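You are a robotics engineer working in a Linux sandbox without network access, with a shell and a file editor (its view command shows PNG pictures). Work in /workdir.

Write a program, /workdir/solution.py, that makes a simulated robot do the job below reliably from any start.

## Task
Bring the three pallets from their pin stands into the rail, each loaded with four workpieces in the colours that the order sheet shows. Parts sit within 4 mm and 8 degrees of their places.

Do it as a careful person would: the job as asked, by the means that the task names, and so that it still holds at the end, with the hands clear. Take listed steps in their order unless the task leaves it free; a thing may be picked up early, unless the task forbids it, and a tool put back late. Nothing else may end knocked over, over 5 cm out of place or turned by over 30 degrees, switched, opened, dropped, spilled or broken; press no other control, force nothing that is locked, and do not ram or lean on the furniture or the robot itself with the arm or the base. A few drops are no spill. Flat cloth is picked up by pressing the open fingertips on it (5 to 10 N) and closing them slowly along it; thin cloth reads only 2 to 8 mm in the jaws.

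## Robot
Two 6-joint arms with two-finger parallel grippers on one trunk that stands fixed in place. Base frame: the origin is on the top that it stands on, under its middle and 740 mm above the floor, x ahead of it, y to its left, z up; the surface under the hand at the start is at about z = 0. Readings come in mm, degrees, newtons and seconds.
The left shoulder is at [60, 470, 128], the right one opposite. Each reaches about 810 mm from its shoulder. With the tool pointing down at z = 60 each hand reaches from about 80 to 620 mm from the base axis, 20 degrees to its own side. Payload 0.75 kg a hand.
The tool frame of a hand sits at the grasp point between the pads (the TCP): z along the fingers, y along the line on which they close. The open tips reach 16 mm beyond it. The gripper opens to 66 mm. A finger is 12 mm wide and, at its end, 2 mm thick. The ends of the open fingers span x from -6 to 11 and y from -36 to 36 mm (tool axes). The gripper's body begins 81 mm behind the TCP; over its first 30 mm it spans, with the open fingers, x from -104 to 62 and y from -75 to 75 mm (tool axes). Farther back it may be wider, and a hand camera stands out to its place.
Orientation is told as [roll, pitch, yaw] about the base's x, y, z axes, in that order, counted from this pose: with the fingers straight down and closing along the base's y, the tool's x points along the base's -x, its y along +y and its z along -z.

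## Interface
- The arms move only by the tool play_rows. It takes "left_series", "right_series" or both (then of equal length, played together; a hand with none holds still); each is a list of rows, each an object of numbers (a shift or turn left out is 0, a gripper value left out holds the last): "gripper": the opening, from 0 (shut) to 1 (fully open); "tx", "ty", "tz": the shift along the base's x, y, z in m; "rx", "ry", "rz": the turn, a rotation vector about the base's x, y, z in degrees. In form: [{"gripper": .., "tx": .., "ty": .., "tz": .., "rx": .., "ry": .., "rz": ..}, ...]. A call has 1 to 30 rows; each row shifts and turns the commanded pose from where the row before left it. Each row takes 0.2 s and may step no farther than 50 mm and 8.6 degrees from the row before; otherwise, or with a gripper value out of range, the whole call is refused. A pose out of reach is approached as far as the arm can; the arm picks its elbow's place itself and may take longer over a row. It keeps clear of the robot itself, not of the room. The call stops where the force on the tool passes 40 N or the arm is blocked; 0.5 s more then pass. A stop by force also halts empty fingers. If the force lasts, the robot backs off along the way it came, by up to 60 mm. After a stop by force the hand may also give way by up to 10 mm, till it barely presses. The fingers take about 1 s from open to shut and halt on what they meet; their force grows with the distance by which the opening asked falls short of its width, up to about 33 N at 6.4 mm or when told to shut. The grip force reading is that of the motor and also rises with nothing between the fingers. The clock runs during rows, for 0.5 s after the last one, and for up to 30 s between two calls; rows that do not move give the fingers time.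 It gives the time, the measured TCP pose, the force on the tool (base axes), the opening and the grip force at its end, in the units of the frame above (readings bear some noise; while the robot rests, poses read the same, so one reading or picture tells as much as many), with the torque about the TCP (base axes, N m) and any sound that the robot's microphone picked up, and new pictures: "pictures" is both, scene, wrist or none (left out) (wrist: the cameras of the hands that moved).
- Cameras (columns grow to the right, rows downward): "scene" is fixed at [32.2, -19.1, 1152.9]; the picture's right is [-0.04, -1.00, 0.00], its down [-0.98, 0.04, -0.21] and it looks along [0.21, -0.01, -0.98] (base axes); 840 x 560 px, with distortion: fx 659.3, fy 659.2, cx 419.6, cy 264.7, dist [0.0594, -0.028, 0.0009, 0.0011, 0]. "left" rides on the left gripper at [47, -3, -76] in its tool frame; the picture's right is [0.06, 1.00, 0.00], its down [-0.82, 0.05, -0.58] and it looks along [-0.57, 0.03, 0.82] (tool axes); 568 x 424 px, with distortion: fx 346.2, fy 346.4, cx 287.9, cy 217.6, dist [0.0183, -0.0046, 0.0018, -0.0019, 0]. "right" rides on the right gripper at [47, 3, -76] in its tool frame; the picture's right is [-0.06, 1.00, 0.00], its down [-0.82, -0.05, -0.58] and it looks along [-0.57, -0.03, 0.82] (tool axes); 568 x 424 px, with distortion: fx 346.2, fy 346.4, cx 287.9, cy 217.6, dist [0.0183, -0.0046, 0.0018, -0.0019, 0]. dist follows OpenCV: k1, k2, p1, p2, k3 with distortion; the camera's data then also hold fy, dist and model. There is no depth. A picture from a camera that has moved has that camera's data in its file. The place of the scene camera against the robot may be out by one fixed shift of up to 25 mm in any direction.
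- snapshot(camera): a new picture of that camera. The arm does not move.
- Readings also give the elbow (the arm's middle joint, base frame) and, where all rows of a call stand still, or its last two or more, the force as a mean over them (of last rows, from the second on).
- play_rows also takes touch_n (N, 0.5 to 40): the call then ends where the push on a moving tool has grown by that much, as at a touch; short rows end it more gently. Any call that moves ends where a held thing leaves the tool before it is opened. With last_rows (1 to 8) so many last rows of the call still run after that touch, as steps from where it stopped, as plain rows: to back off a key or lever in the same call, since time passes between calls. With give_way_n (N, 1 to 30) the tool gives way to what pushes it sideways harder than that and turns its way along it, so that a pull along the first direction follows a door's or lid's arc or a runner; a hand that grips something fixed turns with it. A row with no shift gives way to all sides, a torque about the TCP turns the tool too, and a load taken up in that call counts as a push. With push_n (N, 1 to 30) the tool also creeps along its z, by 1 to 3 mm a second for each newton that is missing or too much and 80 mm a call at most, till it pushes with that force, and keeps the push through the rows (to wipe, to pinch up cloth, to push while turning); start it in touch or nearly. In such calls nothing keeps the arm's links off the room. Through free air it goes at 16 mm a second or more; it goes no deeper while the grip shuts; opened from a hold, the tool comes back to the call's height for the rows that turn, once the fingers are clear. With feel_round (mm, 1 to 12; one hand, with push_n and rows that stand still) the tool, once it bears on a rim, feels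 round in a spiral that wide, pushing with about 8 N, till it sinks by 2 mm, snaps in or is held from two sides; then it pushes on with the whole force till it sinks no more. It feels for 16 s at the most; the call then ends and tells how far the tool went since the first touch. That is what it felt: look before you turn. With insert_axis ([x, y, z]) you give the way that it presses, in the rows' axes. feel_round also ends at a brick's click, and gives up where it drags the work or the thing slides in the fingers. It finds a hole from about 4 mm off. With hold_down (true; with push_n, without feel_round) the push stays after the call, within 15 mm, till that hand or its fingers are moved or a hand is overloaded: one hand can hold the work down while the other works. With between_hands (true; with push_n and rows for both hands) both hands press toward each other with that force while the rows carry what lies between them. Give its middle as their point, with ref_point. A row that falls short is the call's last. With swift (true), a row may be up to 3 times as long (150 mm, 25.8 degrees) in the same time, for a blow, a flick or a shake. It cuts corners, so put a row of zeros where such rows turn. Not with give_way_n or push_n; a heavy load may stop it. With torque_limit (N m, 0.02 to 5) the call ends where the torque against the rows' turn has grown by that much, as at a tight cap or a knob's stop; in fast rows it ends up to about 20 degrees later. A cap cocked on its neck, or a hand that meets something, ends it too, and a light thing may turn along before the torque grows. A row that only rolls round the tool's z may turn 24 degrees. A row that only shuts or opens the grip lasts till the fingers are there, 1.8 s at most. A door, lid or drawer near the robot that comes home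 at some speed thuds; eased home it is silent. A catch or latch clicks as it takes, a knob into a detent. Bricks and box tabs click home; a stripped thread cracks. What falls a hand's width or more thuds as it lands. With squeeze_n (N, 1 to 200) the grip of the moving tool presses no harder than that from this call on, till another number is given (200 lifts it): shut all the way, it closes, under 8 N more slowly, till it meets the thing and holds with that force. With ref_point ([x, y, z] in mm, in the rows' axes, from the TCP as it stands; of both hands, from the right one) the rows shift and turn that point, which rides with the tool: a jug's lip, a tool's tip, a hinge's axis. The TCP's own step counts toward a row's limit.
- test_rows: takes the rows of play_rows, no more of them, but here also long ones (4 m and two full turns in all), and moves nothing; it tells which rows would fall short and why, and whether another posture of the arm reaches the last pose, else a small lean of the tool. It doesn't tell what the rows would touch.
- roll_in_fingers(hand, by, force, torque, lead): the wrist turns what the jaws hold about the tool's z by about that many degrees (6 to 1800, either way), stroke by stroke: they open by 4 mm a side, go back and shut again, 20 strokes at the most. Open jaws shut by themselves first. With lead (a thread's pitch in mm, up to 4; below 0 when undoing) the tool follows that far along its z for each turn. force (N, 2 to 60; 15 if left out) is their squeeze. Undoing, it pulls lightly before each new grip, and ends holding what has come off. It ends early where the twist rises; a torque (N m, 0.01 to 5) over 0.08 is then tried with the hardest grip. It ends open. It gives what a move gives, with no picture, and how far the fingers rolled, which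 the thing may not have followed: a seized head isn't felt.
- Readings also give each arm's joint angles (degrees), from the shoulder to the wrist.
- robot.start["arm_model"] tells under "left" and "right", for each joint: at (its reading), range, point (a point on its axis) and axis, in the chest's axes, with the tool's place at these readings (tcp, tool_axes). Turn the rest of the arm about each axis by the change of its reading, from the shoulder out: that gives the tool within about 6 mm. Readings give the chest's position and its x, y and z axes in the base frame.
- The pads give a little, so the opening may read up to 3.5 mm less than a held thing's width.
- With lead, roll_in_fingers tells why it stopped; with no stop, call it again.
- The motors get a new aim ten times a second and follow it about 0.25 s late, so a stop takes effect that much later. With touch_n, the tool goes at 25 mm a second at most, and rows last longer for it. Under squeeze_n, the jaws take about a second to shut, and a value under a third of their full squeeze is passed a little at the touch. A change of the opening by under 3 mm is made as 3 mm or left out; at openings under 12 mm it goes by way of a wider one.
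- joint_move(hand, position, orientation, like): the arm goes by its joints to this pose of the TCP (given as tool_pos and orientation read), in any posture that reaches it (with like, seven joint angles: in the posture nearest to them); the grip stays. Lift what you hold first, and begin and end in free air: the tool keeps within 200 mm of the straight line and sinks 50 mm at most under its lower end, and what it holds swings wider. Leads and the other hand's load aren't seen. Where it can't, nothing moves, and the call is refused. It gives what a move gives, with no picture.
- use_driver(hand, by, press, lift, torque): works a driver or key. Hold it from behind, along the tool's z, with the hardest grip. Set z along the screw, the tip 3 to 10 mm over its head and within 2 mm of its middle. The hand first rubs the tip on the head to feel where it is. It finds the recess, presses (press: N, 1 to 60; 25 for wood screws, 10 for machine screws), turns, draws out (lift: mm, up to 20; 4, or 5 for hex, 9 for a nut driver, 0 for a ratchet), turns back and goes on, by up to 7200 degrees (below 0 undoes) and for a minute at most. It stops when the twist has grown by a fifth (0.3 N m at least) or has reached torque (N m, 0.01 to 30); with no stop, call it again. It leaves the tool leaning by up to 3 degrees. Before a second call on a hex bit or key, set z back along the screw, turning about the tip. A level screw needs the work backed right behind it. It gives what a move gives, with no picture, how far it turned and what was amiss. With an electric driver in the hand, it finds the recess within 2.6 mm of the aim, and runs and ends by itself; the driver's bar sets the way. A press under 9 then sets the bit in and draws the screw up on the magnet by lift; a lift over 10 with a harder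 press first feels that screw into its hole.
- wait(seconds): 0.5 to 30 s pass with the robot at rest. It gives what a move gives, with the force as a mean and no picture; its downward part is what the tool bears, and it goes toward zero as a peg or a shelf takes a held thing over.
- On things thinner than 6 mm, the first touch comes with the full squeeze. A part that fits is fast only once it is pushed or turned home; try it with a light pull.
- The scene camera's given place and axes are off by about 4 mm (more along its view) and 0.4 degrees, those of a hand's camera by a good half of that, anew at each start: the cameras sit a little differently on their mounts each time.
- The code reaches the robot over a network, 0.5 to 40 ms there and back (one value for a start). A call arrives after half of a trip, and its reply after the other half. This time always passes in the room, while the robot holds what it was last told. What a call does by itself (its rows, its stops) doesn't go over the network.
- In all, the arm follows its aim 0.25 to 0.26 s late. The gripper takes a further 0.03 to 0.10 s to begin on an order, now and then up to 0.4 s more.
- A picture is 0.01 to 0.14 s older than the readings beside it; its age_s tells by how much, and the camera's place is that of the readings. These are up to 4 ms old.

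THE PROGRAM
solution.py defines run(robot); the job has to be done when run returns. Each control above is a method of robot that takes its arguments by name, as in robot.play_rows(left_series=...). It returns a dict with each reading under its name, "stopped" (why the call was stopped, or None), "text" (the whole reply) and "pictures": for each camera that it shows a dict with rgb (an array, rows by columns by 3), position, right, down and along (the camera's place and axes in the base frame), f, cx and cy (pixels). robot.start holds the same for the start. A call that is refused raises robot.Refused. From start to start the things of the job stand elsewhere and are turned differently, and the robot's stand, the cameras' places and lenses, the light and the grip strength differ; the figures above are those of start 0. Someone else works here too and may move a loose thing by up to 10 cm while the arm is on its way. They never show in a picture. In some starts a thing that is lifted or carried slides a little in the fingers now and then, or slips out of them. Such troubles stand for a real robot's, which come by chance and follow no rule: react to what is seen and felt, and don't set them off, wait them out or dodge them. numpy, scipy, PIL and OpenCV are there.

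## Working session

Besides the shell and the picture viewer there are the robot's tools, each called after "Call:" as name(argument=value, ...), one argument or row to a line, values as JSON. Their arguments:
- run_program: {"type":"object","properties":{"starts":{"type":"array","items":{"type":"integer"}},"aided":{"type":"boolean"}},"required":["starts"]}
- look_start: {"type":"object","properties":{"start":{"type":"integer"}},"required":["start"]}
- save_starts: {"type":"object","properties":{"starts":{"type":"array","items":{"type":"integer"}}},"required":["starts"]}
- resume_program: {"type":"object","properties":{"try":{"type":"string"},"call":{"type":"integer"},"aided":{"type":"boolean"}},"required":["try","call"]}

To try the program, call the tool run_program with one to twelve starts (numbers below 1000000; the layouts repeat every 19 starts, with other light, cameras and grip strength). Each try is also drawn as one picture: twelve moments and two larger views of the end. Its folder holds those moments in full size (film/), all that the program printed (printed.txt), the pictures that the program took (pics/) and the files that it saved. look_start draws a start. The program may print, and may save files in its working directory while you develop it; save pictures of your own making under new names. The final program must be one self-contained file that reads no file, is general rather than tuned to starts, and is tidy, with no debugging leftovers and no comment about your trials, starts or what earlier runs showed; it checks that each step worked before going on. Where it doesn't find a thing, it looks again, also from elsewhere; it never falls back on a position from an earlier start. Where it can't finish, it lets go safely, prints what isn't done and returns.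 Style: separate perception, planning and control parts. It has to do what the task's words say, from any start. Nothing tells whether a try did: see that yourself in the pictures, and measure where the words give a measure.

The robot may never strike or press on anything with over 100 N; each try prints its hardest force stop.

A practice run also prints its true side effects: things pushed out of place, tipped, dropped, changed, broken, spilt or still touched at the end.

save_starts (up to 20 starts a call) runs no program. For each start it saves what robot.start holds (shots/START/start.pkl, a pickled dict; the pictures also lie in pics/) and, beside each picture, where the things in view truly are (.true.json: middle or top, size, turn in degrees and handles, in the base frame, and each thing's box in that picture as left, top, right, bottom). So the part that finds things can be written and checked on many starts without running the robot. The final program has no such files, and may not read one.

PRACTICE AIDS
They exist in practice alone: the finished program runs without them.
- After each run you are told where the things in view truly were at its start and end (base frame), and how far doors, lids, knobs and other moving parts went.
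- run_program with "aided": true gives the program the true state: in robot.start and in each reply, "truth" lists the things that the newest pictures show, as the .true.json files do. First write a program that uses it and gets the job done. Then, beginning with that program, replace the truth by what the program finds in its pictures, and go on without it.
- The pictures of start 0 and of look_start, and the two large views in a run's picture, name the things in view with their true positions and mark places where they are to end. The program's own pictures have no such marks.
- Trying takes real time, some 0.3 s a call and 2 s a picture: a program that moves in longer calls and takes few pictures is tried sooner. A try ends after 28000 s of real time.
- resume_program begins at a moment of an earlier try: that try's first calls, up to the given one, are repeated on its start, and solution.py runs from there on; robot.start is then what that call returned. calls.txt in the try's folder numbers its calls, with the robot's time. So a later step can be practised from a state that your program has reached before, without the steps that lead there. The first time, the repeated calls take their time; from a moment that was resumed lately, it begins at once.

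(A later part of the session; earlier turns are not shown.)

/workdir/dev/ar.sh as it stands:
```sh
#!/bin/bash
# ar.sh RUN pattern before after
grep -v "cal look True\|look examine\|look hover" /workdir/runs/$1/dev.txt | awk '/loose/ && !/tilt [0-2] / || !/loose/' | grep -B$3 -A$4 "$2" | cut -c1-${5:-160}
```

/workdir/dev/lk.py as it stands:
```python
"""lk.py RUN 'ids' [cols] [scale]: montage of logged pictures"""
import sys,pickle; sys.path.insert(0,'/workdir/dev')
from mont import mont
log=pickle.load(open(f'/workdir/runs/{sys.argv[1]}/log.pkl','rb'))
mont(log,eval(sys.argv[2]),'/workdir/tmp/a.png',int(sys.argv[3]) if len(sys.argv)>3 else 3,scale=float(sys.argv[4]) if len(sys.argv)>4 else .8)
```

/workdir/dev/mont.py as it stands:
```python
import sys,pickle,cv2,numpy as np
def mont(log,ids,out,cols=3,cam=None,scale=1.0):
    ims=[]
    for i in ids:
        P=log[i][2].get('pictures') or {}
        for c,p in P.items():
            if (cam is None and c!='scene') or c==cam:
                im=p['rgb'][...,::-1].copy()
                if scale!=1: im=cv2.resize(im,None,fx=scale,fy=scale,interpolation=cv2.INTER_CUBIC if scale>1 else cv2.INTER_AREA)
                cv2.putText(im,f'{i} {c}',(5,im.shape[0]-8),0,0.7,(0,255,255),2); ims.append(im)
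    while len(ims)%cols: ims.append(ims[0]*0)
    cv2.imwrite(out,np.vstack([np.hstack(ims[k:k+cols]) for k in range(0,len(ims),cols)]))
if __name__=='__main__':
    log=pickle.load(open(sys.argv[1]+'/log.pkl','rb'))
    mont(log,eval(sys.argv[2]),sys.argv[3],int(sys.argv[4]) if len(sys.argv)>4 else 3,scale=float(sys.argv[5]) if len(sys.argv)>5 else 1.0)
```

Call:
run_program(
  starts=[0,4,13],
  aided=true,
)

```text
start 0: the program ran to its end; ended at 1585 s after 696 calls; force stops 0; side effects: none; picture: runs/010_start0/film.png
truly, at the start (base frame, mm): practice pallet middle [410.0, 235.0, 82.0], turned -90.0 degrees; practice pallet middle [410.0, 75.0, 82.0], turned -90.0 degrees; practice pallet middle [410.0, -85.0, 82.0], turned -90.0 degrees; tall red workpiece middle [329.0, 421.0, 19.0], turned 79.0 degrees; tall silver workpiece middle [274.0, 504.0, 19.0], turned 79.0 degrees; tall red workpiece middle [315.0, 353.0, 19.0], turned 79.0 degrees; tall black workpiece middle [246.0, 366.0, 19.0], turned 79.0 degrees; tall silver workpiece middle [342.0, 490.0, 19.0], turned 79.0 degrees; tall black workpiece middle [411.0, -295.0, 19.0], turned 73.0 degrees; tall black workpiece middle [260.0, 435.0, 19.0], turned 79.0 degrees; tall silver workpiece middle [364.0, -207.0, 19.0], turned 73.0 degrees; tall black workpiece middle [391.0, -362.0, 19.0], turned 73.0 degrees; tall red workpiece middle [324.0, -341.0, 19.0], turned 73.0 degrees; tall silver workpiece middle [431.0, -228.0, 19.0], turned 73.0 degrees; tall red workpiece middle [344.0, -274.0, 19.0], turned 73.0 degrees; green centre cap middle [435.0, -705.0, 8.0], turned -90.0 degrees
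truly, at the end (base frame, mm): practice pallet middle [259.0, 199.0, 31.0], turned -90.0 degrees; practice pallet middle [258.0, 74.0, 31.0], turned -88.0 degrees; practice pallet middle [261.0, -50.0, 31.0], turned -90.0 degrees; tall red workpiece middle [232.0, 225.0, 21.0], turned 8.0 degrees; tall silver workpiece middle [229.0, 100.0, 21.0], turned 99.0 degrees; tall red workpiece middle [286.0, 226.0, 27.0], turned 166.0 degrees; tall black workpiece middle [284.0, 101.0, 21.0], turned 79.0 degrees; tall silver workpiece middle [233.0, 173.0, 21.0], turned 79.0 degrees; tall black workpiece middle [233.0, -23.0, 21.0], turned 73.0 degrees; tall black workpiece middle [286.0, 172.0, 21.0], turned 84.0 degrees; tall silver workpiece middle [289.0, -23.0, 21.0], turned 101.0 degrees; tall black workpiece middle [231.0, 45.0, 21.0], turned 139.0 degrees; tall red workpiece middle [234.0, -77.0, 21.0], turned 73.0 degrees; tall silver workpiece middle [286.0, 47.0, 21.0], turned 75.0 degrees; tall red workpiece middle [288.0, -78.0, 21.0], turned 73.0 degrees; blue supply tray middle [294.0, 428.0, 7.0], turned -101.0 degrees
Taking a fresh look: dropped on purpose
Taking a fresh look: dropped on purpose
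Taking a fresh look: dropped on purpose
Taking a fresh look: the black piece is not seen in the fingers
Taking a fresh look: dropped on purpose
Taking a fresh look: dropped on purpose
Taking a fresh look: dropped on purpose
Taking a fresh look: the red piece is not where it was
Taking a fresh look: the fingers do not get down round the red piece
Taking a fresh look: dropped on purpose
Taking a fresh look: the black piece is not where it was
Taking a fresh look: the red piece is not where it was
Taking a fresh look: there is no room for the left hand
Taking a fresh look: there is no room for the left hand
Taking a fresh look: there is no room for the left hand
Taking a fresh look: there is no room for the left hand
Taking a fresh look: the fingers do not get down round the red piece
Taking a fresh look: the red piece is not where it was
Taking a fresh look: the fingers do not get down round the red piece
Taking a fresh look: the red piece is not where it was
Taking a fresh look: the fingers do not get down round the red piece
Taking a fresh look: the red piece is not where it was
Taking a fresh look: there is no room for the left hand
Taking a fresh look: there is no room for the left hand
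Taking a fresh look: there is no room for the left hand
Taking a fresh look: there is no room for the left hand
Taking a fresh look: there is no room for the left hand
Taking a fresh look: there is no room for the left hand
Taking a fresh look: there is no room for the left hand
Taking a fresh look: there is no room for the left hand
Not done: red in the back left pocket of the left bay.
real 1979 cpu 268 calls 697 looks 171

start 4: the program ran to its end; ended at 1793 s after 818 calls; force stops 0; side effects: none; picture: runs/010_start4/film.png
truly, at the start (base frame, mm): practice pallet middle [410.0, 185.0, 82.0], turned -90.0 degrees; practice pallet middle [410.0, 25.0, 82.0], turned -90.0 degrees; practice pallet middle [410.0, -135.0, 82.0], turned -90.0 degrees; tall red workpiece middle [295.0, 416.0, 19.0], turned 101.0 degrees; tall silver workpiece middle [213.0, 471.0, 19.0], turned 101.0 degrees; tall red workpiece middle [309.0, 347.0, 19.0], turned 101.0 degrees; tall black workpiece middle [240.0, 333.0, 19.0], turned 101.0 degrees; tall silver workpiece middle [281.0, 484.0, 19.0], turned 101.0 degrees; tall black workpiece middle [358.0, -346.0, 19.0], turned 84.0 degrees; tall black workpiece middle [226.0, 402.0, 19.0], turned 101.0 degrees; tall silver workpiece middle [296.0, -269.0, 19.0], turned 84.0 degrees; tall black workpiece middle [350.0, -416.0, 19.0], turned 84.0 degrees; tall red workpiece middle [280.0, -408.0, 19.0], turned 84.0 degrees; tall silver workpiece middle [366.0, -277.0, 19.0], turned 84.0 degrees; tall red workpiece middle [288.0, -338.0, 19.0], turned 84.0 degrees; green supply tray middle [323.0, -342.0, 7.0], turned -96.0 degrees
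truly, at the end (base frame, mm): practice pallet middle [259.0, 148.0, 31.0], turned -90.0 degrees; practice pallet middle [261.0, 24.0, 31.0], turned -90.0 degrees; practice pallet middle [259.0, -99.0, 31.0], turned -91.0 degrees; tall red workpiece middle [232.0, 174.0, 21.0], turned 129.0 degrees; tall silver workpiece middle [232.0, 121.0, 21.0], turned 131.0 degrees; tall red workpiece middle [286.0, 175.0, 21.0], turned 101.0 degrees; tall black workpiece middle [288.0, 50.0, 21.0], turned 154.0 degrees; tall silver workpiece middle [234.0, 53.0, 21.0], turned 144.0 degrees; tall black workpiece middle [235.0, -3.0, 21.0], turned 83.0 degrees; tall black workpiece middle [286.0, 120.0, 21.0], turned 101.0 degrees; tall silver workpiece middle [286.0, -72.0, 21.0], turned 83.0 degrees; tall black workpiece middle [231.0, -71.0, 21.0], turned 83.0 degrees; tall red workpiece middle [232.0, -124.0, 21.0], turned 140.0 degrees; tall silver workpiece middle [287.0, -2.0, 21.0], turned 83.0 degrees; tall red workpiece middle [285.0, -125.0, 21.0], turned 83.0 degrees; blue supply tray middle [261.0, 409.0, 7.0], turned -79.0 degrees
Taking a fresh look: dropped on purpose
Taking a fresh look: dropped on purpose
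Taking a fresh look: the pallet is not where it was
Taking a fresh look: dropped on purpose
Taking a fresh look: the red piece is not where it was
Taking a fresh look: dropped on purpose
Taking a fresh look: dropped on purpose
Taking a fresh look: dropped on purpose
Taking a fresh look: the red piece is not where it was
Taking a fresh look: dropped on purpose
Taking a fresh look: the black piece is not where it was
Taking a fresh look: there is no clear way for the right hand
Taking a fresh look: the silver piece sticks on the way into the front left pocket of the middle bay
All three pallets are in the rail, loaded as the sheet shows.
real 2133 cpu 250 calls 819 looks 175

start 13: the program ran to its end; ended at 1743 s after 693 calls; force stops 0; side effects: none; picture: runs/010_start13/film.png
truly, at the start (base frame, mm): practice pallet middle [410.0, 185.0, 82.0], turned -90.0 degrees; practice pallet middle [410.0, 25.0, 82.0], turned -90.0 degrees; practice pallet middle [564.0, -248.0, 28.0], turned 61.0 degrees; tall red workpiece middle [337.0, 380.0, 19.0], turned 53.0 degrees; tall silver workpiece middle [323.0, 478.0, 19.0], turned 53.0 degrees; tall red workpiece middle [295.0, 324.0, 19.0], turned 53.0 degrees; tall black workpiece middle [239.0, 366.0, 19.0], turned 53.0 degrees; tall silver workpiece middle [379.0, 436.0, 19.0], turned 53.0 degrees; tall black workpiece middle [286.0, -346.0, 19.0], turned 94.0 degrees; tall black workpiece middle [281.0, 422.0, 19.0], turned 53.0 degrees; tall silver workpiece middle [211.0, -282.0, 19.0], turned 94.0 degrees; tall black workpiece middle [291.0, -416.0, 19.0], turned 94.0 degrees; tall red workpiece middle [221.0, -421.0, 19.0], turned 94.0 degrees; tall silver workpiece middle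 [281.0, -276.0, 19.0], turned 94.0 degrees; tall red workpiece middle [216.0, -351.0, 19.0], turned 94.0 degrees; green supply tray middle [251.0, -349.0, 7.0], turned -86.0 degrees
truly, at the end (base frame, mm): practice pallet middle [260.0, 150.0, 31.0], turned -90.0 degrees; practice pallet middle [259.0, 27.0, 31.0], turned -90.0 degrees; practice pallet middle [262.0, -98.0, 31.0], turned 90.0 degrees; tall red workpiece middle [287.0, 178.0, 21.0], turned 7.0 degrees; tall silver workpiece middle [232.0, 123.0, 21.0], turned 53.0 degrees; tall red workpiece middle [231.0, 178.0, 21.0], turned 52.0 degrees; tall black workpiece middle [286.0, 53.0, 21.0], turned 45.0 degrees; tall silver workpiece middle [233.0, 54.0, 21.0], turned 53.0 degrees; tall black workpiece middle [234.0, -1.0, 21.0], turned 50.0 degrees; tall black workpiece middle [287.0, 123.0, 21.0], turned 52.0 degrees; tall silver workpiece middle [289.0, -71.0, 21.0], turned 94.0 degrees; tall black workpiece middle [236.0, -72.0, 21.0], turned 96.0 degrees; tall red workpiece middle [235.0, -126.0, 21.0], turned 95.0 degrees; tall silver workpiece middle [272.0, -207.0, 20.0], turned -61.0 degrees; tall red workpiece middle [288.0, -125.0, 21.0], turned 66.0 degrees; blue supply tray middle [309.0, 401.0, 7.0], turned -127.0 degrees
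Taking a fresh look: dropped on purpose
Taking a fresh look: the pallet is not where it was
Taking a fresh look: dropped on purpose
Taking a fresh look: the red piece is not where it was
Taking a fresh look: dropped on purpose
Taking a fresh look: stopped in row 9 (left hand): the held thing left the tool; the commanded pose is now the measured 
Taking a fresh look: dropped on purpose
Taking a fresh look: there is no clear way for the left hand
Putting it down by feel: stopped in row 10 (left hand): the held thing left the tool; the commanded pose is now the meas
Taking a fresh look: dropped on purpose
Taking a fresh look: the black piece is not where it was
Taking a fresh look: dropped on purpose
Taking a fresh look: stopped in row 9 (right hand): the held thing left the tool; the commanded pose is now the measured
Taking a fresh look: there is no room for the right hand
Taking a fresh look: there is no clear way for the left hand
Taking a fresh look: there is no clear way for the left hand
Taking a fresh look: there is no clear way for the left hand
Taking a fresh look: there is no clear way for the left hand
Taking a fresh look: there is no clear way for the left hand
Taking a fresh look: there is no clear way for the left hand
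Taking a fresh look: there is no clear way for the left hand
Taking a fresh look: there is no clear way for the left hand
Taking a fresh look: there is no clear way for the left hand
Taking a fresh look: there is no clear way for the left hand
Taking a fresh look: there is no clear way for the left hand
Taking a fresh look: there is no clear way for the left hand
Taking a fresh look: there is no clear way for the left hand
Taking a fresh look: there is no clear way for the left hand
Taking a fresh look: there is no clear way for the left hand
Taking a fresh look: there is no clear way for the left hand
Not done: silver in the back right pocket of the middle bay.
real 2085 cpu 365 calls 694 looks 177
```

```bash
cd /workdir/dev; cat > ev.sh <<'E'
#!/bin/bash
# ev.sh RUN [from] [to]: the events of a run
grep -E "FAULT|true |STRAY|cands|Taking|Putting|BLOCKED|STOP|self-near|Not done|CRASH|MOVE.*None" /workdir/runs/$1/dev.txt | sed 's/  */ /g; s/Taking a fresh look/T/; s/workpiece//' | cut -c1-${4:-170} | uniq | sed -n "${2:-1},${3:-999}p"
E
chmod +x ev.sh; ./ev.sh 010_start0 1 70
```

```text
[20 t52] FAULT near pallet [ 273.8 190.2 75.4]
 true practice pallet [263.0, 205.0, 43.0] yaw -99.0 tilt 15
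T: dropped on purpose
 cands [ 263.0 211.0 16.0] t15 s0.64; [302.0 275.0 -10.0] t20 s0.25; [ 294.0 259.0 15.0] t42 s0.23; [ 237.0 205.0 67.0] t1 s0.22;
[31 t79] STRAY pallet [ 273.7 190.1 0.0] 3 cpu 9.2 [ 263.1 210.6 15.5] tilt 15
[63 t143] FAULT way pallet [ 295.2 80.4 72.5]
 true practice pallet [258.0, 75.0, 43.0] yaw -85.0 tilt 15
T: dropped on purpose
 cands [ 273.0 80.0 15.0] t14 s0.80; [ 247.0 94.0 77.0] t21 s0.20; [ 219.0 86.0 81.0] t41 s0.20; [ 238.0 77.0 80.0] t40 s0.20;
[74 t172] STRAY pallet [ 294.6 81.1 0.0] 3 cpu 6.4 [ 273.3 79.6 14.7] tilt 14
[155 t332] FAULT near black piece [229.2 -13.5 78.7]
 true practice pallet [260.0, -50.0, 31.0] yaw -90.0 tilt 0
 true tall black  [235.0, -24.0, 28.0] yaw 38.0 tilt 58
T: dropped on purpose
T: the black piece is not seen in the fingers
[195 t426] FAULT way silver piece [ 266.6 383.3 87.7]
 true tall silver  [306.0, 392.0, 24.0] yaw 120.0 tilt 90
 true tall black  [246.0, 366.0, 19.0] yaw 79.0 tilt 0
T: dropped on purpose
[233 t500] FAULT lean red piece [ 171.1 67.6 82.6]
 true tall red  [119.0, 105.0, 15.0] yaw 8.0 tilt 180
 true tall silver  [295.0, 384.0, 19.0] yaw 114.0 tilt 180
T: dropped on purpose
[290 t602] FAULT near red piece [ 288.6 237.1 85.5]
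 true tall red  [232.0, 225.0, 21.0] yaw 8.0 tilt 180
 true tall silver  [295.0, 384.0, 19.0] yaw 114.0 tilt 180
 true tall red  [286.0, 226.0, 27.0] yaw 166.0 tilt 41
T: dropped on purpose
T: the red piece is not where it was
 cands [ 294.0 230.0 27.0] t41 s0.74; [ 289.0 247.0 43.0] t94 s0.40; [ 307.0 247.0 20.0] t94 s0.38; [ 274.0 243.0 40.0] t97 s0.33;
[308 t647] STRAY red [ 294.0 230.4 21.6] 3 cpu 2.9 [ 294.5 230.3 27.2] tilt 41
T: the fingers do not get down round the red piece
[374 t773] FAULT way silver piece [ 335.7 -120.0 86.6]
 true tall red  [232.0, 225.0, 21.0] yaw 8.0 tilt 180
 true tall silver  [295.0, 384.0, 19.0] yaw 114.0 tilt 180
 true tall red  [286.0, 226.0, 27.0] yaw 166.0 tilt 41
 true tall silver  [340.0, -127.0, 18.0] yaw 70.0 tilt 172
T: dropped on purpose
[437 t901] BLOCKED
T: the black piece is not where it was
 cands [ 241.0 49.0 27.0] t38 s0.82; [ 235.0 103.0 9.0] t6 s0.60; [ 298.0 109.0 3.0] t22 s0.57; [ 276.0 19.0 46.0] t85 s0.49;
[461 t952] STRAY black [ 240.5 51.4 21.3] 3 cpu 9.4 [ 241.0 49.1 26.9] tilt 38
T: the red piece is not where it was
 cands [ 294.0 230.0 28.0] t39 s0.86; [ 315.0 236.0 11.0] t48 s0.37; [ 273.0 231.0 35.0] t72 s0.33; [ 312.0 221.0 35.0] t51 s0.33;
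[534 t1094] STRAY red [ 294.0 230.4 21.6] 3 cpu 2.5 [ 294.3 230.0 28.1] tilt 39
T: there is no room for the left hand
 cands [ 294.0 230.0 28.0] t39 s0.85; [ 316.0 221.0 27.0] t53 s0.40; [ 275.0 243.0 51.0] t62 s0.40; [ 304.0 247.0 14.0] t48 s0.35;
[542 t1121] STRAY red [ 294.3 230.0 28.1] 3 cpu 2.6 [ 294.3 230.1 27.9] tilt 39
T: there is no room for the left hand
 cands [ 294.0 230.0 28.0] t40 s0.86; [ 285.0 242.0 40.0] t6 s0.37; [ 316.0 236.0 22.0] t49 s0.36; [ 305.0 246.0 11.0] t51 s0.36;
[550 t1147] STRAY red [ 294.3 230.1 27.9] 3 cpu 2.4 [ 294.0 229.9 28.2] tilt 40
T: there is no room for the left hand
 cands [ 294.0 230.0 28.0] t40 s0.87; [ 289.0 250.0 18.0] t63 s0.40; [ 314.0 236.0 26.0] t46 s0.35;
[558 t1173] STRAY red [ 294.0 229.9 28.2] 3 cpu 2.3 [ 294.1 229.9 28.1] tilt 40
T: there is no room for the left hand
 cands [ 294.0 230.0 28.0] t39 s0.86; [ 285.0 246.0 36.0] t81 s0.48; [ 273.0 232.0 35.0] t69 s0.31; [ 304.0 247.0 16.0] t50 s0.30;
[566 t1199] STRAY red [ 294.1 229.9 28.1] 3 cpu 2.2 [ 294.0 230.2 28.3] tilt 39
T: the fingers do not get down round the red piece
T: the red piece is not where it was
 cands [ 294.0 230.0 28.0] t39 s0.87; [ 275.0 243.0 40.0] t97 s0.38; [ 315.0 235.0 9.0] t50 s0.36; [ 305.0 218.0 39.0] t52 s0.31;
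[591 t1263] STRAY red [ 294.0 230.4 21.6] 3 cpu 2.2 [ 293.9 229.9 28.3] tilt 39
T: the fingers do not get down round the red piece
T: the red piece is not where it was
 cands [ 294.0 230.0 28.0] t40 s0.83; [ 301.0 253.0 21.0] t103 s0.43; [ 287.0 245.0 32.0] t97 s0.40; [ 306.0 219.0 41.0] t50 s0.33;
[614 t1326] STRAY red [ 294.0 230.4 21.6] 3 cpu 2.5 [ 294.0 230.1 28.2] tilt 40
T: the fingers do not get down round the red piece
T: the red piece is not where it was
 cands [ 294.0 230.0 28.0] t39 s0.86; [ 276.0 243.0 51.0] t12 s0.39; [ 318.0 239.0 17.0] t60 s0.29; [ 299.0 247.0 39.0] t83 s0.21;
[639 t1392] STRAY red [ 294.0 230.4 21.6] 3 cpu 2.3 [ 294.3 230.1 27.9] tilt 39
T: there is no room for the left hand
```

```bash
cd /workdir/dev; ./ev.sh 010_start13 1 62 | grep -v "tilt 0$\|tilt 180$"; ./ar.sh 010_start13 "STOP" 3 0 120 | cut -c1-120
```

```text
[21 t53] FAULT near pallet [ 281.4 150.3 77.8]
 true practice pallet [260.0, 131.0, 42.0] yaw -81.0 tilt 10
T: dropped on purpose
T: the pallet is not where it was
 cands [ 274.0 123.0 14.0] t10 s0.72; [ 257.0 221.0 74.0] t29 s0.15; [ 247.0 234.0 69.0] t9 s0.14; [ 267.0 275.0 89.0] t38 s0.00;
[38 t98] STRAY pallet [ 276.5 131.6 1.5] 3 cpu 4.7 [ 274.1 123.3 13.7] tilt 10
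[72 t166] FAULT way pallet [ 321.1 21.4 67.8]
 true practice pallet [287.0, 30.0, 47.0] yaw -90.0 tilt 21
T: dropped on purpose
 cands [ 307.0 25.0 21.0] t21 s0.72; [ 299.0 73.0 57.0] t42 s0.17; [ 273.0 21.0 72.0] t20 s0.17; [ 276.0 87.0 50.0] t21 s0.16;
[83 t194] STRAY pallet [ 320.1 23.0 0.0] 3 cpu 9.4 [ 307.3 24.9 20.8] tilt 21
T: the red piece is not where it was
[181 t386] FAULT near red piece [ 248.3 165.7 81.1]
T: dropped on purpose
[198] STOP stopped in row 9 (left hand): the held thing left the tool; the commanded pose is now the measured one ['stopped in row 9 (left hand): the held thing left the 
T: stopped in row 9 (left hand): the held thing left the tool; the commanded pose is now the measured one
[210 t442] FAULT way black piece [ 292.9 300.8 83.1]
T: dropped on purpose
T: there is no clear way for the left hand
[244] STOP stopped in row 10 (left hand): the held thing left the tool; the commanded pose is now the measured one ['stopped in row 10 (left hand): the held thing left th
Putting it down by feel: stopped in row 10 (left hand): the held thing left the tool; the commanded pose is now the measured one
[297 t610] FAULT near black piece [ 295.2 38.6 76.7]
 true tall black  [286.0, 54.0, 28.0] yaw 55.0 tilt 32
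T: dropped on purpose
T: the black piece is not where it was
 cands [ 296.0 50.0 28.0] t29 s0.66; [242.0 -8.0 9.0] t21 s0.55; [302.0 -8.0 8.0] t28 s0.55; [277.0 -26.0 50.0] t31 s0.43;
[315 t659] STRAY black [ 297.4 47.8 20.9] 3 cpu 9.8 [ 295.9 49.5 28.1] tilt 29
[332 t698] BLOCKED
[342 t713] BLOCKED
[344 t716] FAULT way black piece [ 296.5 48.1 90.9]
T: dropped on purpose
[427] STOP stopped in row 9 (right hand): the held thing left the tool; the commanded pose is now the measured one ['stopped in row 9 (right hand): the held thing left th
T: stopped in row 9 (right hand): the held thing left the tool; the commanded pose is now the measured one
 cands [300.0 -74.0 7.0] t10 s0.61; [302.0 -9.0 6.0] t18 s0.59; [241.0 -9.0 16.0] t23 s0.52; [279.0 -48.0 53.0] t12 s0.45;
[435 t880] STRAY silver [306.6 -75.2 15.0] 3 cpu 8.7 None
[472 t952] BLOCKED
T: there is no room for the right hand
 cands [300.0 -7.0 13.0] t35 s0.51; [282.0 -46.0 19.0] t60 s0.38; [308.0 -45.0 20.0] t70 s0.36; [278.0 -7.0 25.0] t90 s0.36;
[524 t1071] STRAY silver [ 300.0 0.0 0.0] 3 cpu 8.8 None
T: there is no clear way for the left hand
 cands [295.0 -6.0 14.0] t30 s0.59; [298.0 -25.0 46.0] t64 s0.42; [278.0 -34.0 34.0] t71 s0.41; [ 266.0 79.0 31.0] t93 s0.35;
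[535 t1115] STRAY silver [ 300.0 0.0 0.0] 3 cpu 8.6 None
T: there is no clear way for the left hand
 cands [300.0 -7.0 13.0] t35 s0.54; [271.0 -42.0 38.0] t84 s0.43; [282.0 -32.0 43.0] t62 s0.37; [297.0 -26.0 48.0] t63 s0.36;
[546 t1158] STRAY silver [ 300.0 0.0 0.0] 3 cpu 8.9 None
T: there is no clear way for the left hand
 cands [295.0 -6.0 14.0] t28 s0.57; [277.0 -40.0 44.0] t97 s0.43; [ 264.0 78.0 33.0] t94 s0.39; [ 319.0 14.0 23.0] t52 s0.38;
[557 t1202] STRAY silver [ 300.0 0.0 0.0] 3 cpu 8.6 None
T: there is no clear way for the left hand
 cands [300.0 -7.0 13.0] t34 s0.52; [274.0 -43.0 35.0] t85 s0.45; [285.0 -11.0 38.0] t53 s0.38; [322.0 -48.0 22.0] t52 s0.33;
[568 t1245] STRAY silver [ 300.0 0.0 0.0] 3 cpu 8.2 None
T: there is no clear way for the left hand
 cands [300.0 -7.0 13.0] t34 s0.52; [273.0 -43.0 36.0] t85 s0.44; [297.0 -31.0 45.0] t63 s0.38; [ 282.0 76.0 35.0] t93 s0.36;
[195 t412]    mv pick l [ 293.3  415.0   56.9] left [-0.2  1.0 -0.5] rot 0.3 gap 54.1 
[196 t414]    mv creep l [ 293.3  415.0   35.9] left [ 0.6  0.5 -0.7] rot 0.0 gap 54.1 F [0.4, 0.0, 4.3]
[197 t416]    grip 0 38.7
[198] STOP stopped in row 9 (left hand): the held thing left the tool; the commanded pose is now the measured one ['stop
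--
Taking a fresh look: there is no clear way for the left hand
[242 t502]    mv travel l [ 346.7  376.9  107.0] left [-0.3 -0.3 -1.9] rot 0.3 gap 38.7 
[243 t506]    mv travel l [ 165.0   65.0  130.0] left [-1.0  1.4  7.5] rot 2.1 gap 38.7 
[244] STOP stopped in row 10 (left hand): the held thing left the tool; the commanded pose is now the measured one ['sto
--
[424 t848]    mv creep r [ 293.1 -280.9   36.4] left [ 1.7 -0.9 -0.6] rot 0.1 gap 53.8 F [0.7, 1.7, 3.3]
[425 t849]    grip 0 39.0
[426 t852]    mv travel r [ 291.4 -279.8  106.6] left [-0.2  0.1 -0.2] rot 0.7 gap 39.0 
[427] STOP stopped in row 9 (right hand): the held thing left the tool; the commanded pose is now the measured one ['sto
```

```bash
cd /workdir/dev; ./ev.sh 010_start4 | grep -v "tilt 0$\|tilt 180$"; python lk.py 010_start0 "[304,306,308,310,457,461]" 3 .8
```

```text
[20 t51] FAULT near pallet [ 286.9 158.8 75.4]
 true practice pallet [265.0, 113.0, 48.0] yaw -52.0 tilt 9
T: dropped on purpose
 cands [ 280.0 115.0 20.0] t9 s0.67;
[31 t78] STRAY pallet [ 285.8 159.5 0.0] 3 cpu 2.4 [ 280.5 115.0 19.8] tilt 9
[63 t134] FAULT way pallet [ 389.1 26.2 73.5]
 true practice pallet [395.0, 26.0, 88.0] yaw -92.0 tilt 16
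T: dropped on purpose
T: the pallet is not where it was
 cands [ 399.0 27.0 61.0] t16 s0.59; [ 418.0 12.0 30.0] t24 s0.16;
[113 t248] STRAY pallet [ 404.8 27.9 55.2] 3 cpu 5.1 None
[144 t312] FAULT near red piece [ 244.1 167.2 76.4]
 true practice pallet [395.0, 26.0, 88.0] yaw -92.0 tilt 16
 true tall red  [233.0, 175.0, 28.0] yaw 101.0 tilt 32
T: dropped on purpose
 cands [ 398.0 27.0 62.0] t16 s0.59; [ 417.0 3.0 28.0] t28 s0.17; [ 401.0 44.0 44.0] t42 s0.16; [ 418.0 58.0 37.0] t39 s0.15;
[155 t339] STRAY pallet [ 404.8 27.9 55.2] 3 cpu 7.3 None
T: the red piece is not where it was
 cands [ 399.0 27.0 61.0] t16 s0.59; [ 420.0 14.0 30.0] t24 s0.18; [422.0 -1.0 23.0] t29 s0.18;
[167 t378] STRAY pallet [ 404.8 27.9 55.2] 3 cpu 4.7 None
 cands [ 243.0 178.0 28.0] t30 s0.90; [ 229.0 169.0 47.0] t34 s0.45; [ 267.0 182.0 20.0] t67 s0.42; [ 236.0 202.0 25.0] t78 s0.38;
[173 t398] STRAY red [ 242.8 176.8 21.0] 3 cpu 4.0 [ 242.9 177.5 27.9] tilt 30
[206 t458] FAULT way black piece [ 269.7 226.1 86.5]
 true practice pallet [395.0, 26.0, 88.0] yaw -92.0 tilt 16
 true tall black  [266.0, 278.0, 23.0] yaw -71.0 tilt 149
T: dropped on purpose
 cands [ 399.0 27.0 61.0] t16 s0.60; [418.0 -0.0 32.0] t33 s0.18;
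[217 t485] STRAY pallet [ 404.8 27.9 55.2] 3 cpu 5.3 None
 cands [ 276.0 280.0 23.0] t31 s0.79; [ 302.0 178.0 9.0] t51 s0.45; [ 271.0 200.0 60.0] t102 s0.44; [ 241.0 226.0 52.0] t63 s0.36;
[223 t506] STRAY black [ 270.3 224.7 15.0] 3 cpu 9.9 [ 276.1 279.8 22.7] tilt 31
[237 t545] BLOCKED
[239 t551] FAULT lean black piece [ 179.5 58.4 89.8]
 true practice pallet [395.0, 26.0, 88.0] yaw -92.0 tilt 16
T: dropped on purpose
 cands [ 398.0 27.0 61.0] t16 s0.57; [ 429.0 12.0 23.0] t27 s0.17; [419.0 -1.0 30.0] t32 s0.14;
[251 t580] STRAY pallet [ 404.8 27.9 55.2] 3 cpu 5.2 None
[305 t678] FAULT near red piece [ 234.0 -116.0 58.3]
 true practice pallet [395.0, 26.0, 88.0] yaw -92.0 tilt 16
 true tall red  [233.0, -125.0, 28.0] yaw 36.0 tilt 42
T: dropped on purpose
 cands [ 398.0 27.0 61.0] t16 s0.58; [ 423.0 19.0 37.0] t29 s0.18; [ 416.0 65.0 51.0] t39 s0.16; [ 420.0 1.0 25.0] t31 s0.15;
[317 t708] STRAY pallet [ 404.8 27.9 55.2] 3 cpu 7.9 None
T: the red piece is not where it was
 cands [ 398.0 27.0 62.0] t16 s0.58; [ 420.0 8.0 29.0] t25 s0.18; [ 435.0 12.0 33.0] t29 s0.15; [ 427.0 62.0 45.0] t30 s0.15;
[331 t756] STRAY pallet [ 404.8 27.9 55.2] 3 cpu 7.5 None
 cands [ 243.0 -125.0 27.0] t41 s0.90; [ 224.0 -110.0 52.0] t13 s0.49; [ 252.0 -146.0 11.0] t57 s0.44; [ 234.0 -145.0 29.0] t88 s0.39;
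[338 t785] STRAY red [ 243.3 -124.4 21.2] 3 cpu 3.8 [ 243.3 -125.2 27.1] tilt 41
[376 t863] BLOCKED
[378 t867] FAULT way black piece [243.5 -69.3 89.5]
 true practice pallet [395.0, 26.0, 88.0] yaw -92.0 tilt 16
 true tall black  [231.0, -73.0, 26.0] yaw 83.0 tilt 17
T: dropped on purpose
 cands [ 398.0 27.0 61.0] t16 s0.57; [ 421.0 13.0 27.0] t21 s0.17; [416.0 -4.0 27.0] t32 s0.15; [ 419.0 59.0 35.0] t40 s0.13;
[389 t894] STRAY pallet [ 404.8 27.9 55.2] 3 cpu 7.6 None
T: the black piece is not where it was
 cands [ 398.0 27.0 61.0] t16 s0.57; [ 405.0 43.0 54.0] t39 s0.17; [ 420.0 7.0 27.0] t25 s0.17; [ 422.0 25.0 37.0] t23 s0.16;
[403 t943] STRAY pallet [ 404.8 27.9 55.2] 3 cpu 7.8 None
 cands [242.0 -72.0 25.0] t17 s0.94; [236.0 -46.0 25.0] t79 s0.51; [ 268.0 -152.0 51.0] t89 s0.48; [ 297.0 -134.0 5.0] t25 s0.47;
[410 t973] STRAY black [243.1 -70.7 21.0] 3 cpu 9.6 [242.4 -72.2 25.1] tilt 17
 cands [ 399.0 27.0 61.0] t16 s0.59; [ 425.0 15.0 26.0] t23 s0.17; [ 418.0 1.0 26.0] t29 s0.15; [ 419.0 57.0 36.0] t39 s0.14;
[484 t1118] STRAY pallet [ 404.8 27.9 55.2] 3 cpu 8.3 None
 cands [ 398.0 27.0 63.0] t16 s0.60;
[489 t1143] STRAY pallet [ 470.0 0.0 0.0] 2 cpu 2.3 None
 cands [ 375.0 30.0 34.0] t41 s0.26; [368.0 -3.0 66.0] t43 s0.19; [ 361.0 25.0 86.0] t42 s0.15;
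[495 t1161] STRAY pallet [ 300.0 0.0 0.0] 3 cpu 6.3 None
 cands
[502 t1187] STRAY pallet [ 470.0 170.0 0.0] 3 cpu 0.1 None
 cands [ 267.0 277.0 57.0] t8 s0.11; [ 260.0 264.0 54.0] t16 s0.07; [ 264.0 304.0 60.0] t20 s0.00;
[508 t1204] STRAY pallet [ 300.0 170.0 0.0] 3 cpu 4.4 None
 cands
[515 t1229] STRAY pallet [ 470.0 -170.0 0.0] 3 cpu 0.1 None
 cands
[521 t1245] STRAY pallet [ 300.0 -170.0 0.0] 3 cpu 1.8 None
T: there is no clear way for the right hand
 cands [ 398.0 27.0 61.0] t16 s0.60; [ 422.0 9.0 29.0] t26 s0.16;
[533 t1284] STRAY pallet [ 404.8 27.9 55.2] 3 cpu 5.2 None
 cands [ 398.0 27.0 63.0] t16 s0.63;
[538 t1306] STRAY pallet [ 470.0 0.0 0.0] 2 cpu 2.4 [ 398.0 27.0 62.7] tilt 16
[582 t1389] BLOCKED
[594 t1408] BLOCKED
[604 t1424] BLOCKED
[614 t1440] BLOCKED
[627 t1459] BLOCKED
[638 t1474] BLOCKED
T: the silver piece sticks on the way into the front left pocket of the middle bay
[668 t1536] BLOCKED
[729 t1639] BLOCKED
[739 t1654] BLOCKED
[749 t1668] BLOCKED
[761 t1688] BLOCKED
```

View /workdir/tmp/a.png

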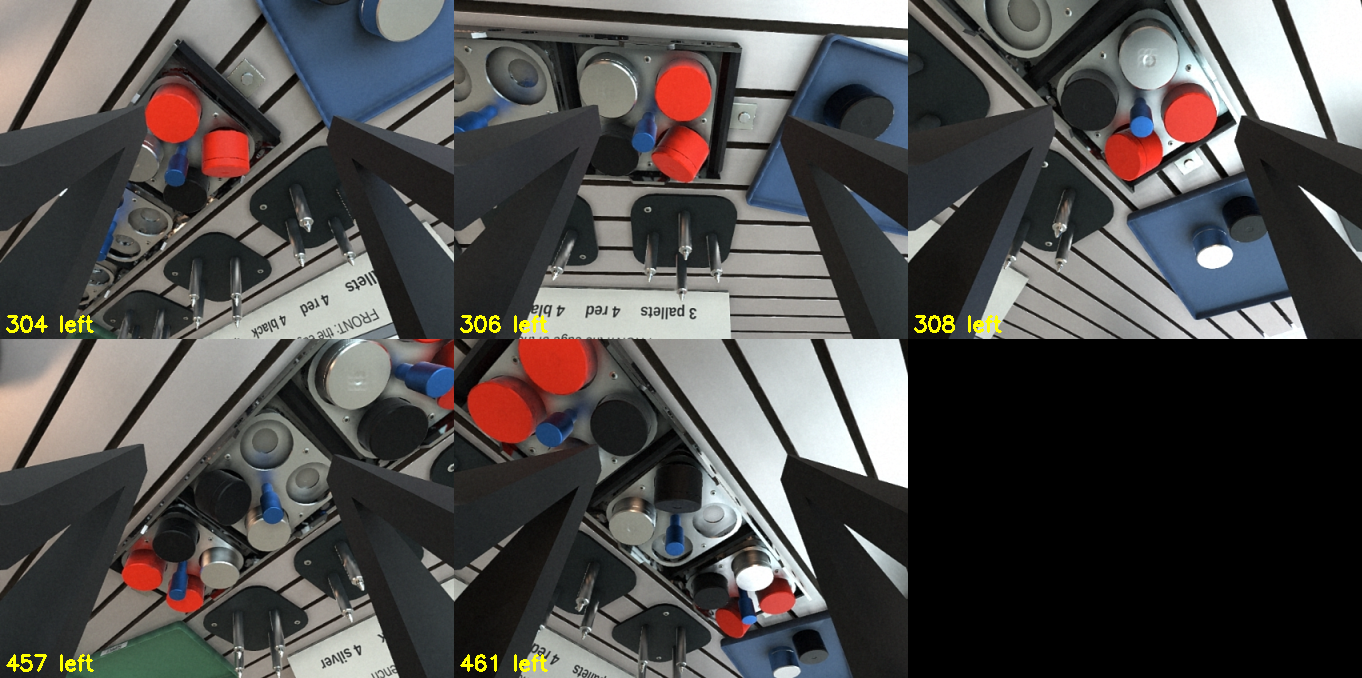

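```bash
cd /workdir/dev; sed -n '/^\[571 /,/^\[604 /p' ../runs/010_start4/dev.txt | grep -v "look " | sed 's/  */ /g' | cut -c1-125; sed -n '/^\[426 /,/^\[450 /p' ../runs/010_start0/dev.txt | grep -v "look " | sed 's/  */ /g' | cut -c1-125
```

```text
[571 t1366] mv pick l [ 294.2 483.4 58.5] left [-0.3 0.7 0.7] rot 0.2 gap 54.0 
[572 t1368] mv creep l [ 294.2 483.4 37.5] left [ 0.2 0.4 -0.6] rot 0.1 gap 54.0 F [1.0, -1.8, 2.7]
[573 t1370] grip 0 38.9
[574 t1372] mv travel l [ 293.8 483.0 106.3] left [ 3.1 -1.2 0.7] rot 0.1 gap 38.9 
[575 t1377] mv travel l [ 255.1 39.1 106.0] left [ 7.3 -3.1 9.3] rot 1.3 gap 38.9 
[576 t1378] held_thing measure_load [ 1.0 0.2 11.7] yaw -43.4 tilt 159.3 sup 0.78 seen 0.67 cpu 0.1
[576 t1378] settle_pallet measure_pocket [ 269.6 25.3 2.8] yaw 0.2 tilt 0.0 sup 0.76 seen 0.77 cpu 0.0
[577 t1382] mv lower l [ 246.1 48.5 62.7] left [-0.4 -0.0 0.8] rot 0.8 gap 38.9 
[578 t1384] mv lower l [ 246.1 48.5 55.7] left [-0.8 1.0 -1.0] rot 0.5 gap 38.9 
[579 t1385] mv lower l [ 246.1 48.5 49.7] left [-0.3 0.1 -0.4] rot 0.3 gap 38.9 
[580 t1386] mv creep l [ 246.1 48.5 41.3] left [-1.3 1.3 -3.6] rot 0.6 gap 38.9 F [1.7, -3.5, 7.1]
[581 t1388] mv creep l [ 246.1 48.5 37.7] left [-2.5 2.1 -6.2] rot 1.1 gap 38.9 F [0.9, -0.3, 8.2]
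[582 t1389] mv creep l [ 246.1 48.5 35.9] left [-2.6 2.1 -7.8] rot 1.1 gap 38.9 F [4.7, -8.3, 11.8]
[582 t1389] BLOCKED
[583 t1391] mv travel l [ 248.7 46.4 100.0] left [ 2.4 0.6 4.3] rot 0.6 gap 38.9 
[584 t1392] mv travel l [ 248.7 46.4 100.0] left [ 0.7 -0.4 0.7] rot 0.5 gap 38.9 
[585 t1394] mv travel l [ 256.0 38.6 94.2] left [ 0.5 -0.7 0.1] rot 0.2 gap 38.9 
[586 t1395] held_thing measure_load [ 2.9 0.4 18.2] yaw -45.2 tilt 177.7 sup 0.78 seen 0.70 cpu 0.1
[586 t1395] settle_pallet measure_pocket [ 269.3 25.8 3.5] yaw 0.2 tilt 0.1 sup 0.62 seen 0.58 cpu 0.0
[587 t1399] mv lower l [ 243.5 51.0 67.2] left [-0.7 1.3 -2.0] rot 0.6 gap 38.9 
[588 t1401] mv lower l [ 243.5 51.0 60.2] left [-0.4 0.7 -1.5] rot 0.7 gap 38.9 
[589 t1402] mv lower l [ 243.5 51.0 54.2] left [ 0.2 -1.0 0.6] rot 0.4 gap 38.9 
[590 t1403] mv settle l [ 243.5 51.0 53.7] left [-0.8 -0.8 0.9] rot 0.4 gap 38.9 
[591 t1404] mv settle l [ 243.5 51.0 53.7] left [ 0.3 0.1 0.9] rot 0.3 gap 38.9 
[592 t1406] mv creep l [ 243.5 51.0 45.8] left [-0.5 2.4 -3.3] rot 0.3 gap 38.9 F [-0.4, -2.4, 7.5]
[593 t1407] mv creep l [ 243.5 51.0 42.5] left [-1.1 3.3 -6.3] rot 0.6 gap 38.9 F [1.3, -3.1, 11.6]
[594 t1408] mv creep l [ 243.5 51.0 40.4] left [-1.2 3.4 -8.5] rot 1.2 gap 38.9 F [0.0, -2.8, 13.4]
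[594 t1408] BLOCKED
[595 t1410] mv travel l [ 244.8 47.6 107.7] left [-0.9 0.4 0.7] rot 0.4 gap 38.9 
[596 t1412] mv travel l [ 254.1 40.4 107.9] left [ 0.5 -0.4 0.6] rot 0.3 gap 38.9 
[597 t1413] held_thing measure_load [ 3.2 0.2 17.4] yaw -45.4 tilt 176.4 sup 0.75 seen 0.70 cpu 0.1
[597 t1413] settle_pallet measure_pocket [ 269.2 25.4 2.4] yaw 0.2 tilt 0.1 sup 0.80 seen 0.83 cpu 0.0
[598 t1415] mv lower l [ 245.5 50.6 65.3] left [-1.6 1.5 -1.4] rot 0.3 gap 38.9 
[599 t1417] mv lower l [ 245.5 50.6 58.3] left [ 0.8 -1.1 0.4] rot 0.2 gap 38.9 
[600 t1418] mv lower l [ 245.5 50.6 52.3] left [ 0.5 -0.1 0.6] rot 0.1 gap 38.9 
[601 t1419] mv creep l [ 245.5 50.6 43.9] left [-0.2 1.4 -4.5] rot 0.3 gap 38.9 F [-0.1, -1.5, 10.0]
[602 t1421] mv creep l [ 245.5 50.6 39.9] left [-0.5 1.9 -7.2] rot 0.8 gap 38.9 F [0.0, -0.5, 11.3]
[603 t1422] mv creep l [ 245.5 50.6 38.5] left [ 0.2 1.2 -5.8] rot 0.9 gap 38.9 F [-2.0, 1.0, 7.1]
[604 t1424] mv creep l [ 245.5 50.6 34.5] left [ 0.2 0.8 -8.3] rot 1.0 gap 38.9 F [-1.8, 1.0, 14.1]
[426 t881] grip 0 38.6
[427 t883] mv travel l [166.5 -10.2 106.2] left [ 0.3 -0.3 3.3] rot 0.4 gap 38.6 
[428 t885] mv travel l [ 253.8 65.6 106.1] left [-0.3 0.6 -1.9] rot 0.3 gap 38.6 
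[429 t886] held_thing measure_load [-3.3 0.1 20.5] yaw 43.1 tilt 159.8 sup 0.83 seen 0.68 cpu 0.1
[429 t886] settle_pallet measure_pocket [ 267.4 79.7 2.9] yaw 0.3 tilt 0.1 sup 0.81 seen 0.81 cpu 0.0
[430 t891] mv lower l [ 244.0 54.5 68.6] left [-1.7 -1.1 -1.5] rot 1.5 gap 38.6 
[431 t893] mv lower l [ 244.0 54.5 61.6] left [ 0.6 -0.1 -0.4] rot 0.2 gap 38.6 
[432 t894] mv lower l [ 244.0 54.5 55.6] left [-1.0 0.2 -0.1] rot 0.2 gap 38.6 
[433 t896] mv settle l [ 244.0 54.5 55.1] left [-0.9 0.3 -0.1] rot 0.1 gap 38.6 
[434 t897] mv settle l [ 244.0 54.5 55.1] left [-0.3 -0.2 -0.3] rot 0.4 gap 38.6 
[435 t898] mv creep l [ 244.0 54.5 47.2] left [ 0.2 -0.2 -0.9] rot 0.2 gap 38.6 F [1.8, -1.4, 4.8]
[436 t899] mv creep l [ 244.0 54.5 41.8] left [ 0.1 0.2 -6.0] rot 0.6 gap 38.6 F [1.8, 0.9, 11.4]
[437 t901] mv creep l [ 244.0 54.5 37.8] left [-0.6 0.3 -9.2] rot 0.8 gap 38.6 F [2.1, 0.7, 15.4]
[437 t901] BLOCKED
[438 t903] mv travel l [ 244.6 54.2 109.6] left [-0.2 1.0 -0.3] rot 0.2 gap 38.6 
[439 t904] mv travel l [ 256.2 61.6 104.2] left [ 0.5 0.4 -0.0] rot 0.1 gap 38.6 
[440 t905] held_thing measure_load [-2.2 0.5 21.1] yaw 42.5 tilt 156.2 sup 0.77 seen 0.72 cpu 0.1
[440 t905] settle_pallet measure_pocket [ 267.2 78.7 3.3] yaw 0.8 tilt 0.0 sup 0.67 seen 0.65 cpu 0.0
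[441 t909] mv lower l [ 245.4 55.6 68.8] left [-0.6 -1.3 -0.7] rot 0.4 gap 38.6 
[442 t910] mv lower l [ 245.4 55.6 61.8] left [ 0.4 -1.0 1.0] rot 0.4 gap 38.6 
[443 t911] mv lower l [ 245.4 55.6 55.8] left [ 0.2 0.0 -0.2] rot 0.2 gap 38.6 
[444 t913] mv creep l [ 245.4 55.6 47.4] left [-0.4 -0.0 0.0] rot 0.0 gap 38.6 F [0.5, -1.2, 3.3]
[445 t914] mv creep l [ 245.4 55.6 42.0] left [-0.9 0.4 -4.0] rot 0.4 gap 38.6 F [0.7, 0.8, 7.5]
[446 t915] mv creep l [ 245.4 55.6 38.0] left [-1.3 1.3 -7.0] rot 0.7 gap 38.6 F [2.2, -1.0, 11.6]
[447 t918] grip 46 45.6
[448 t920] mv travel l [ 245.7 55.2 89.9] left [ 0.0 1.0 -0.9] rot 0.3 gap 45.6 
[449 t922] mv travel l [ 243.1 52.9 88.3] left [ 3.0 0.5 2.9] rot 1.1 gap 65.7 
```

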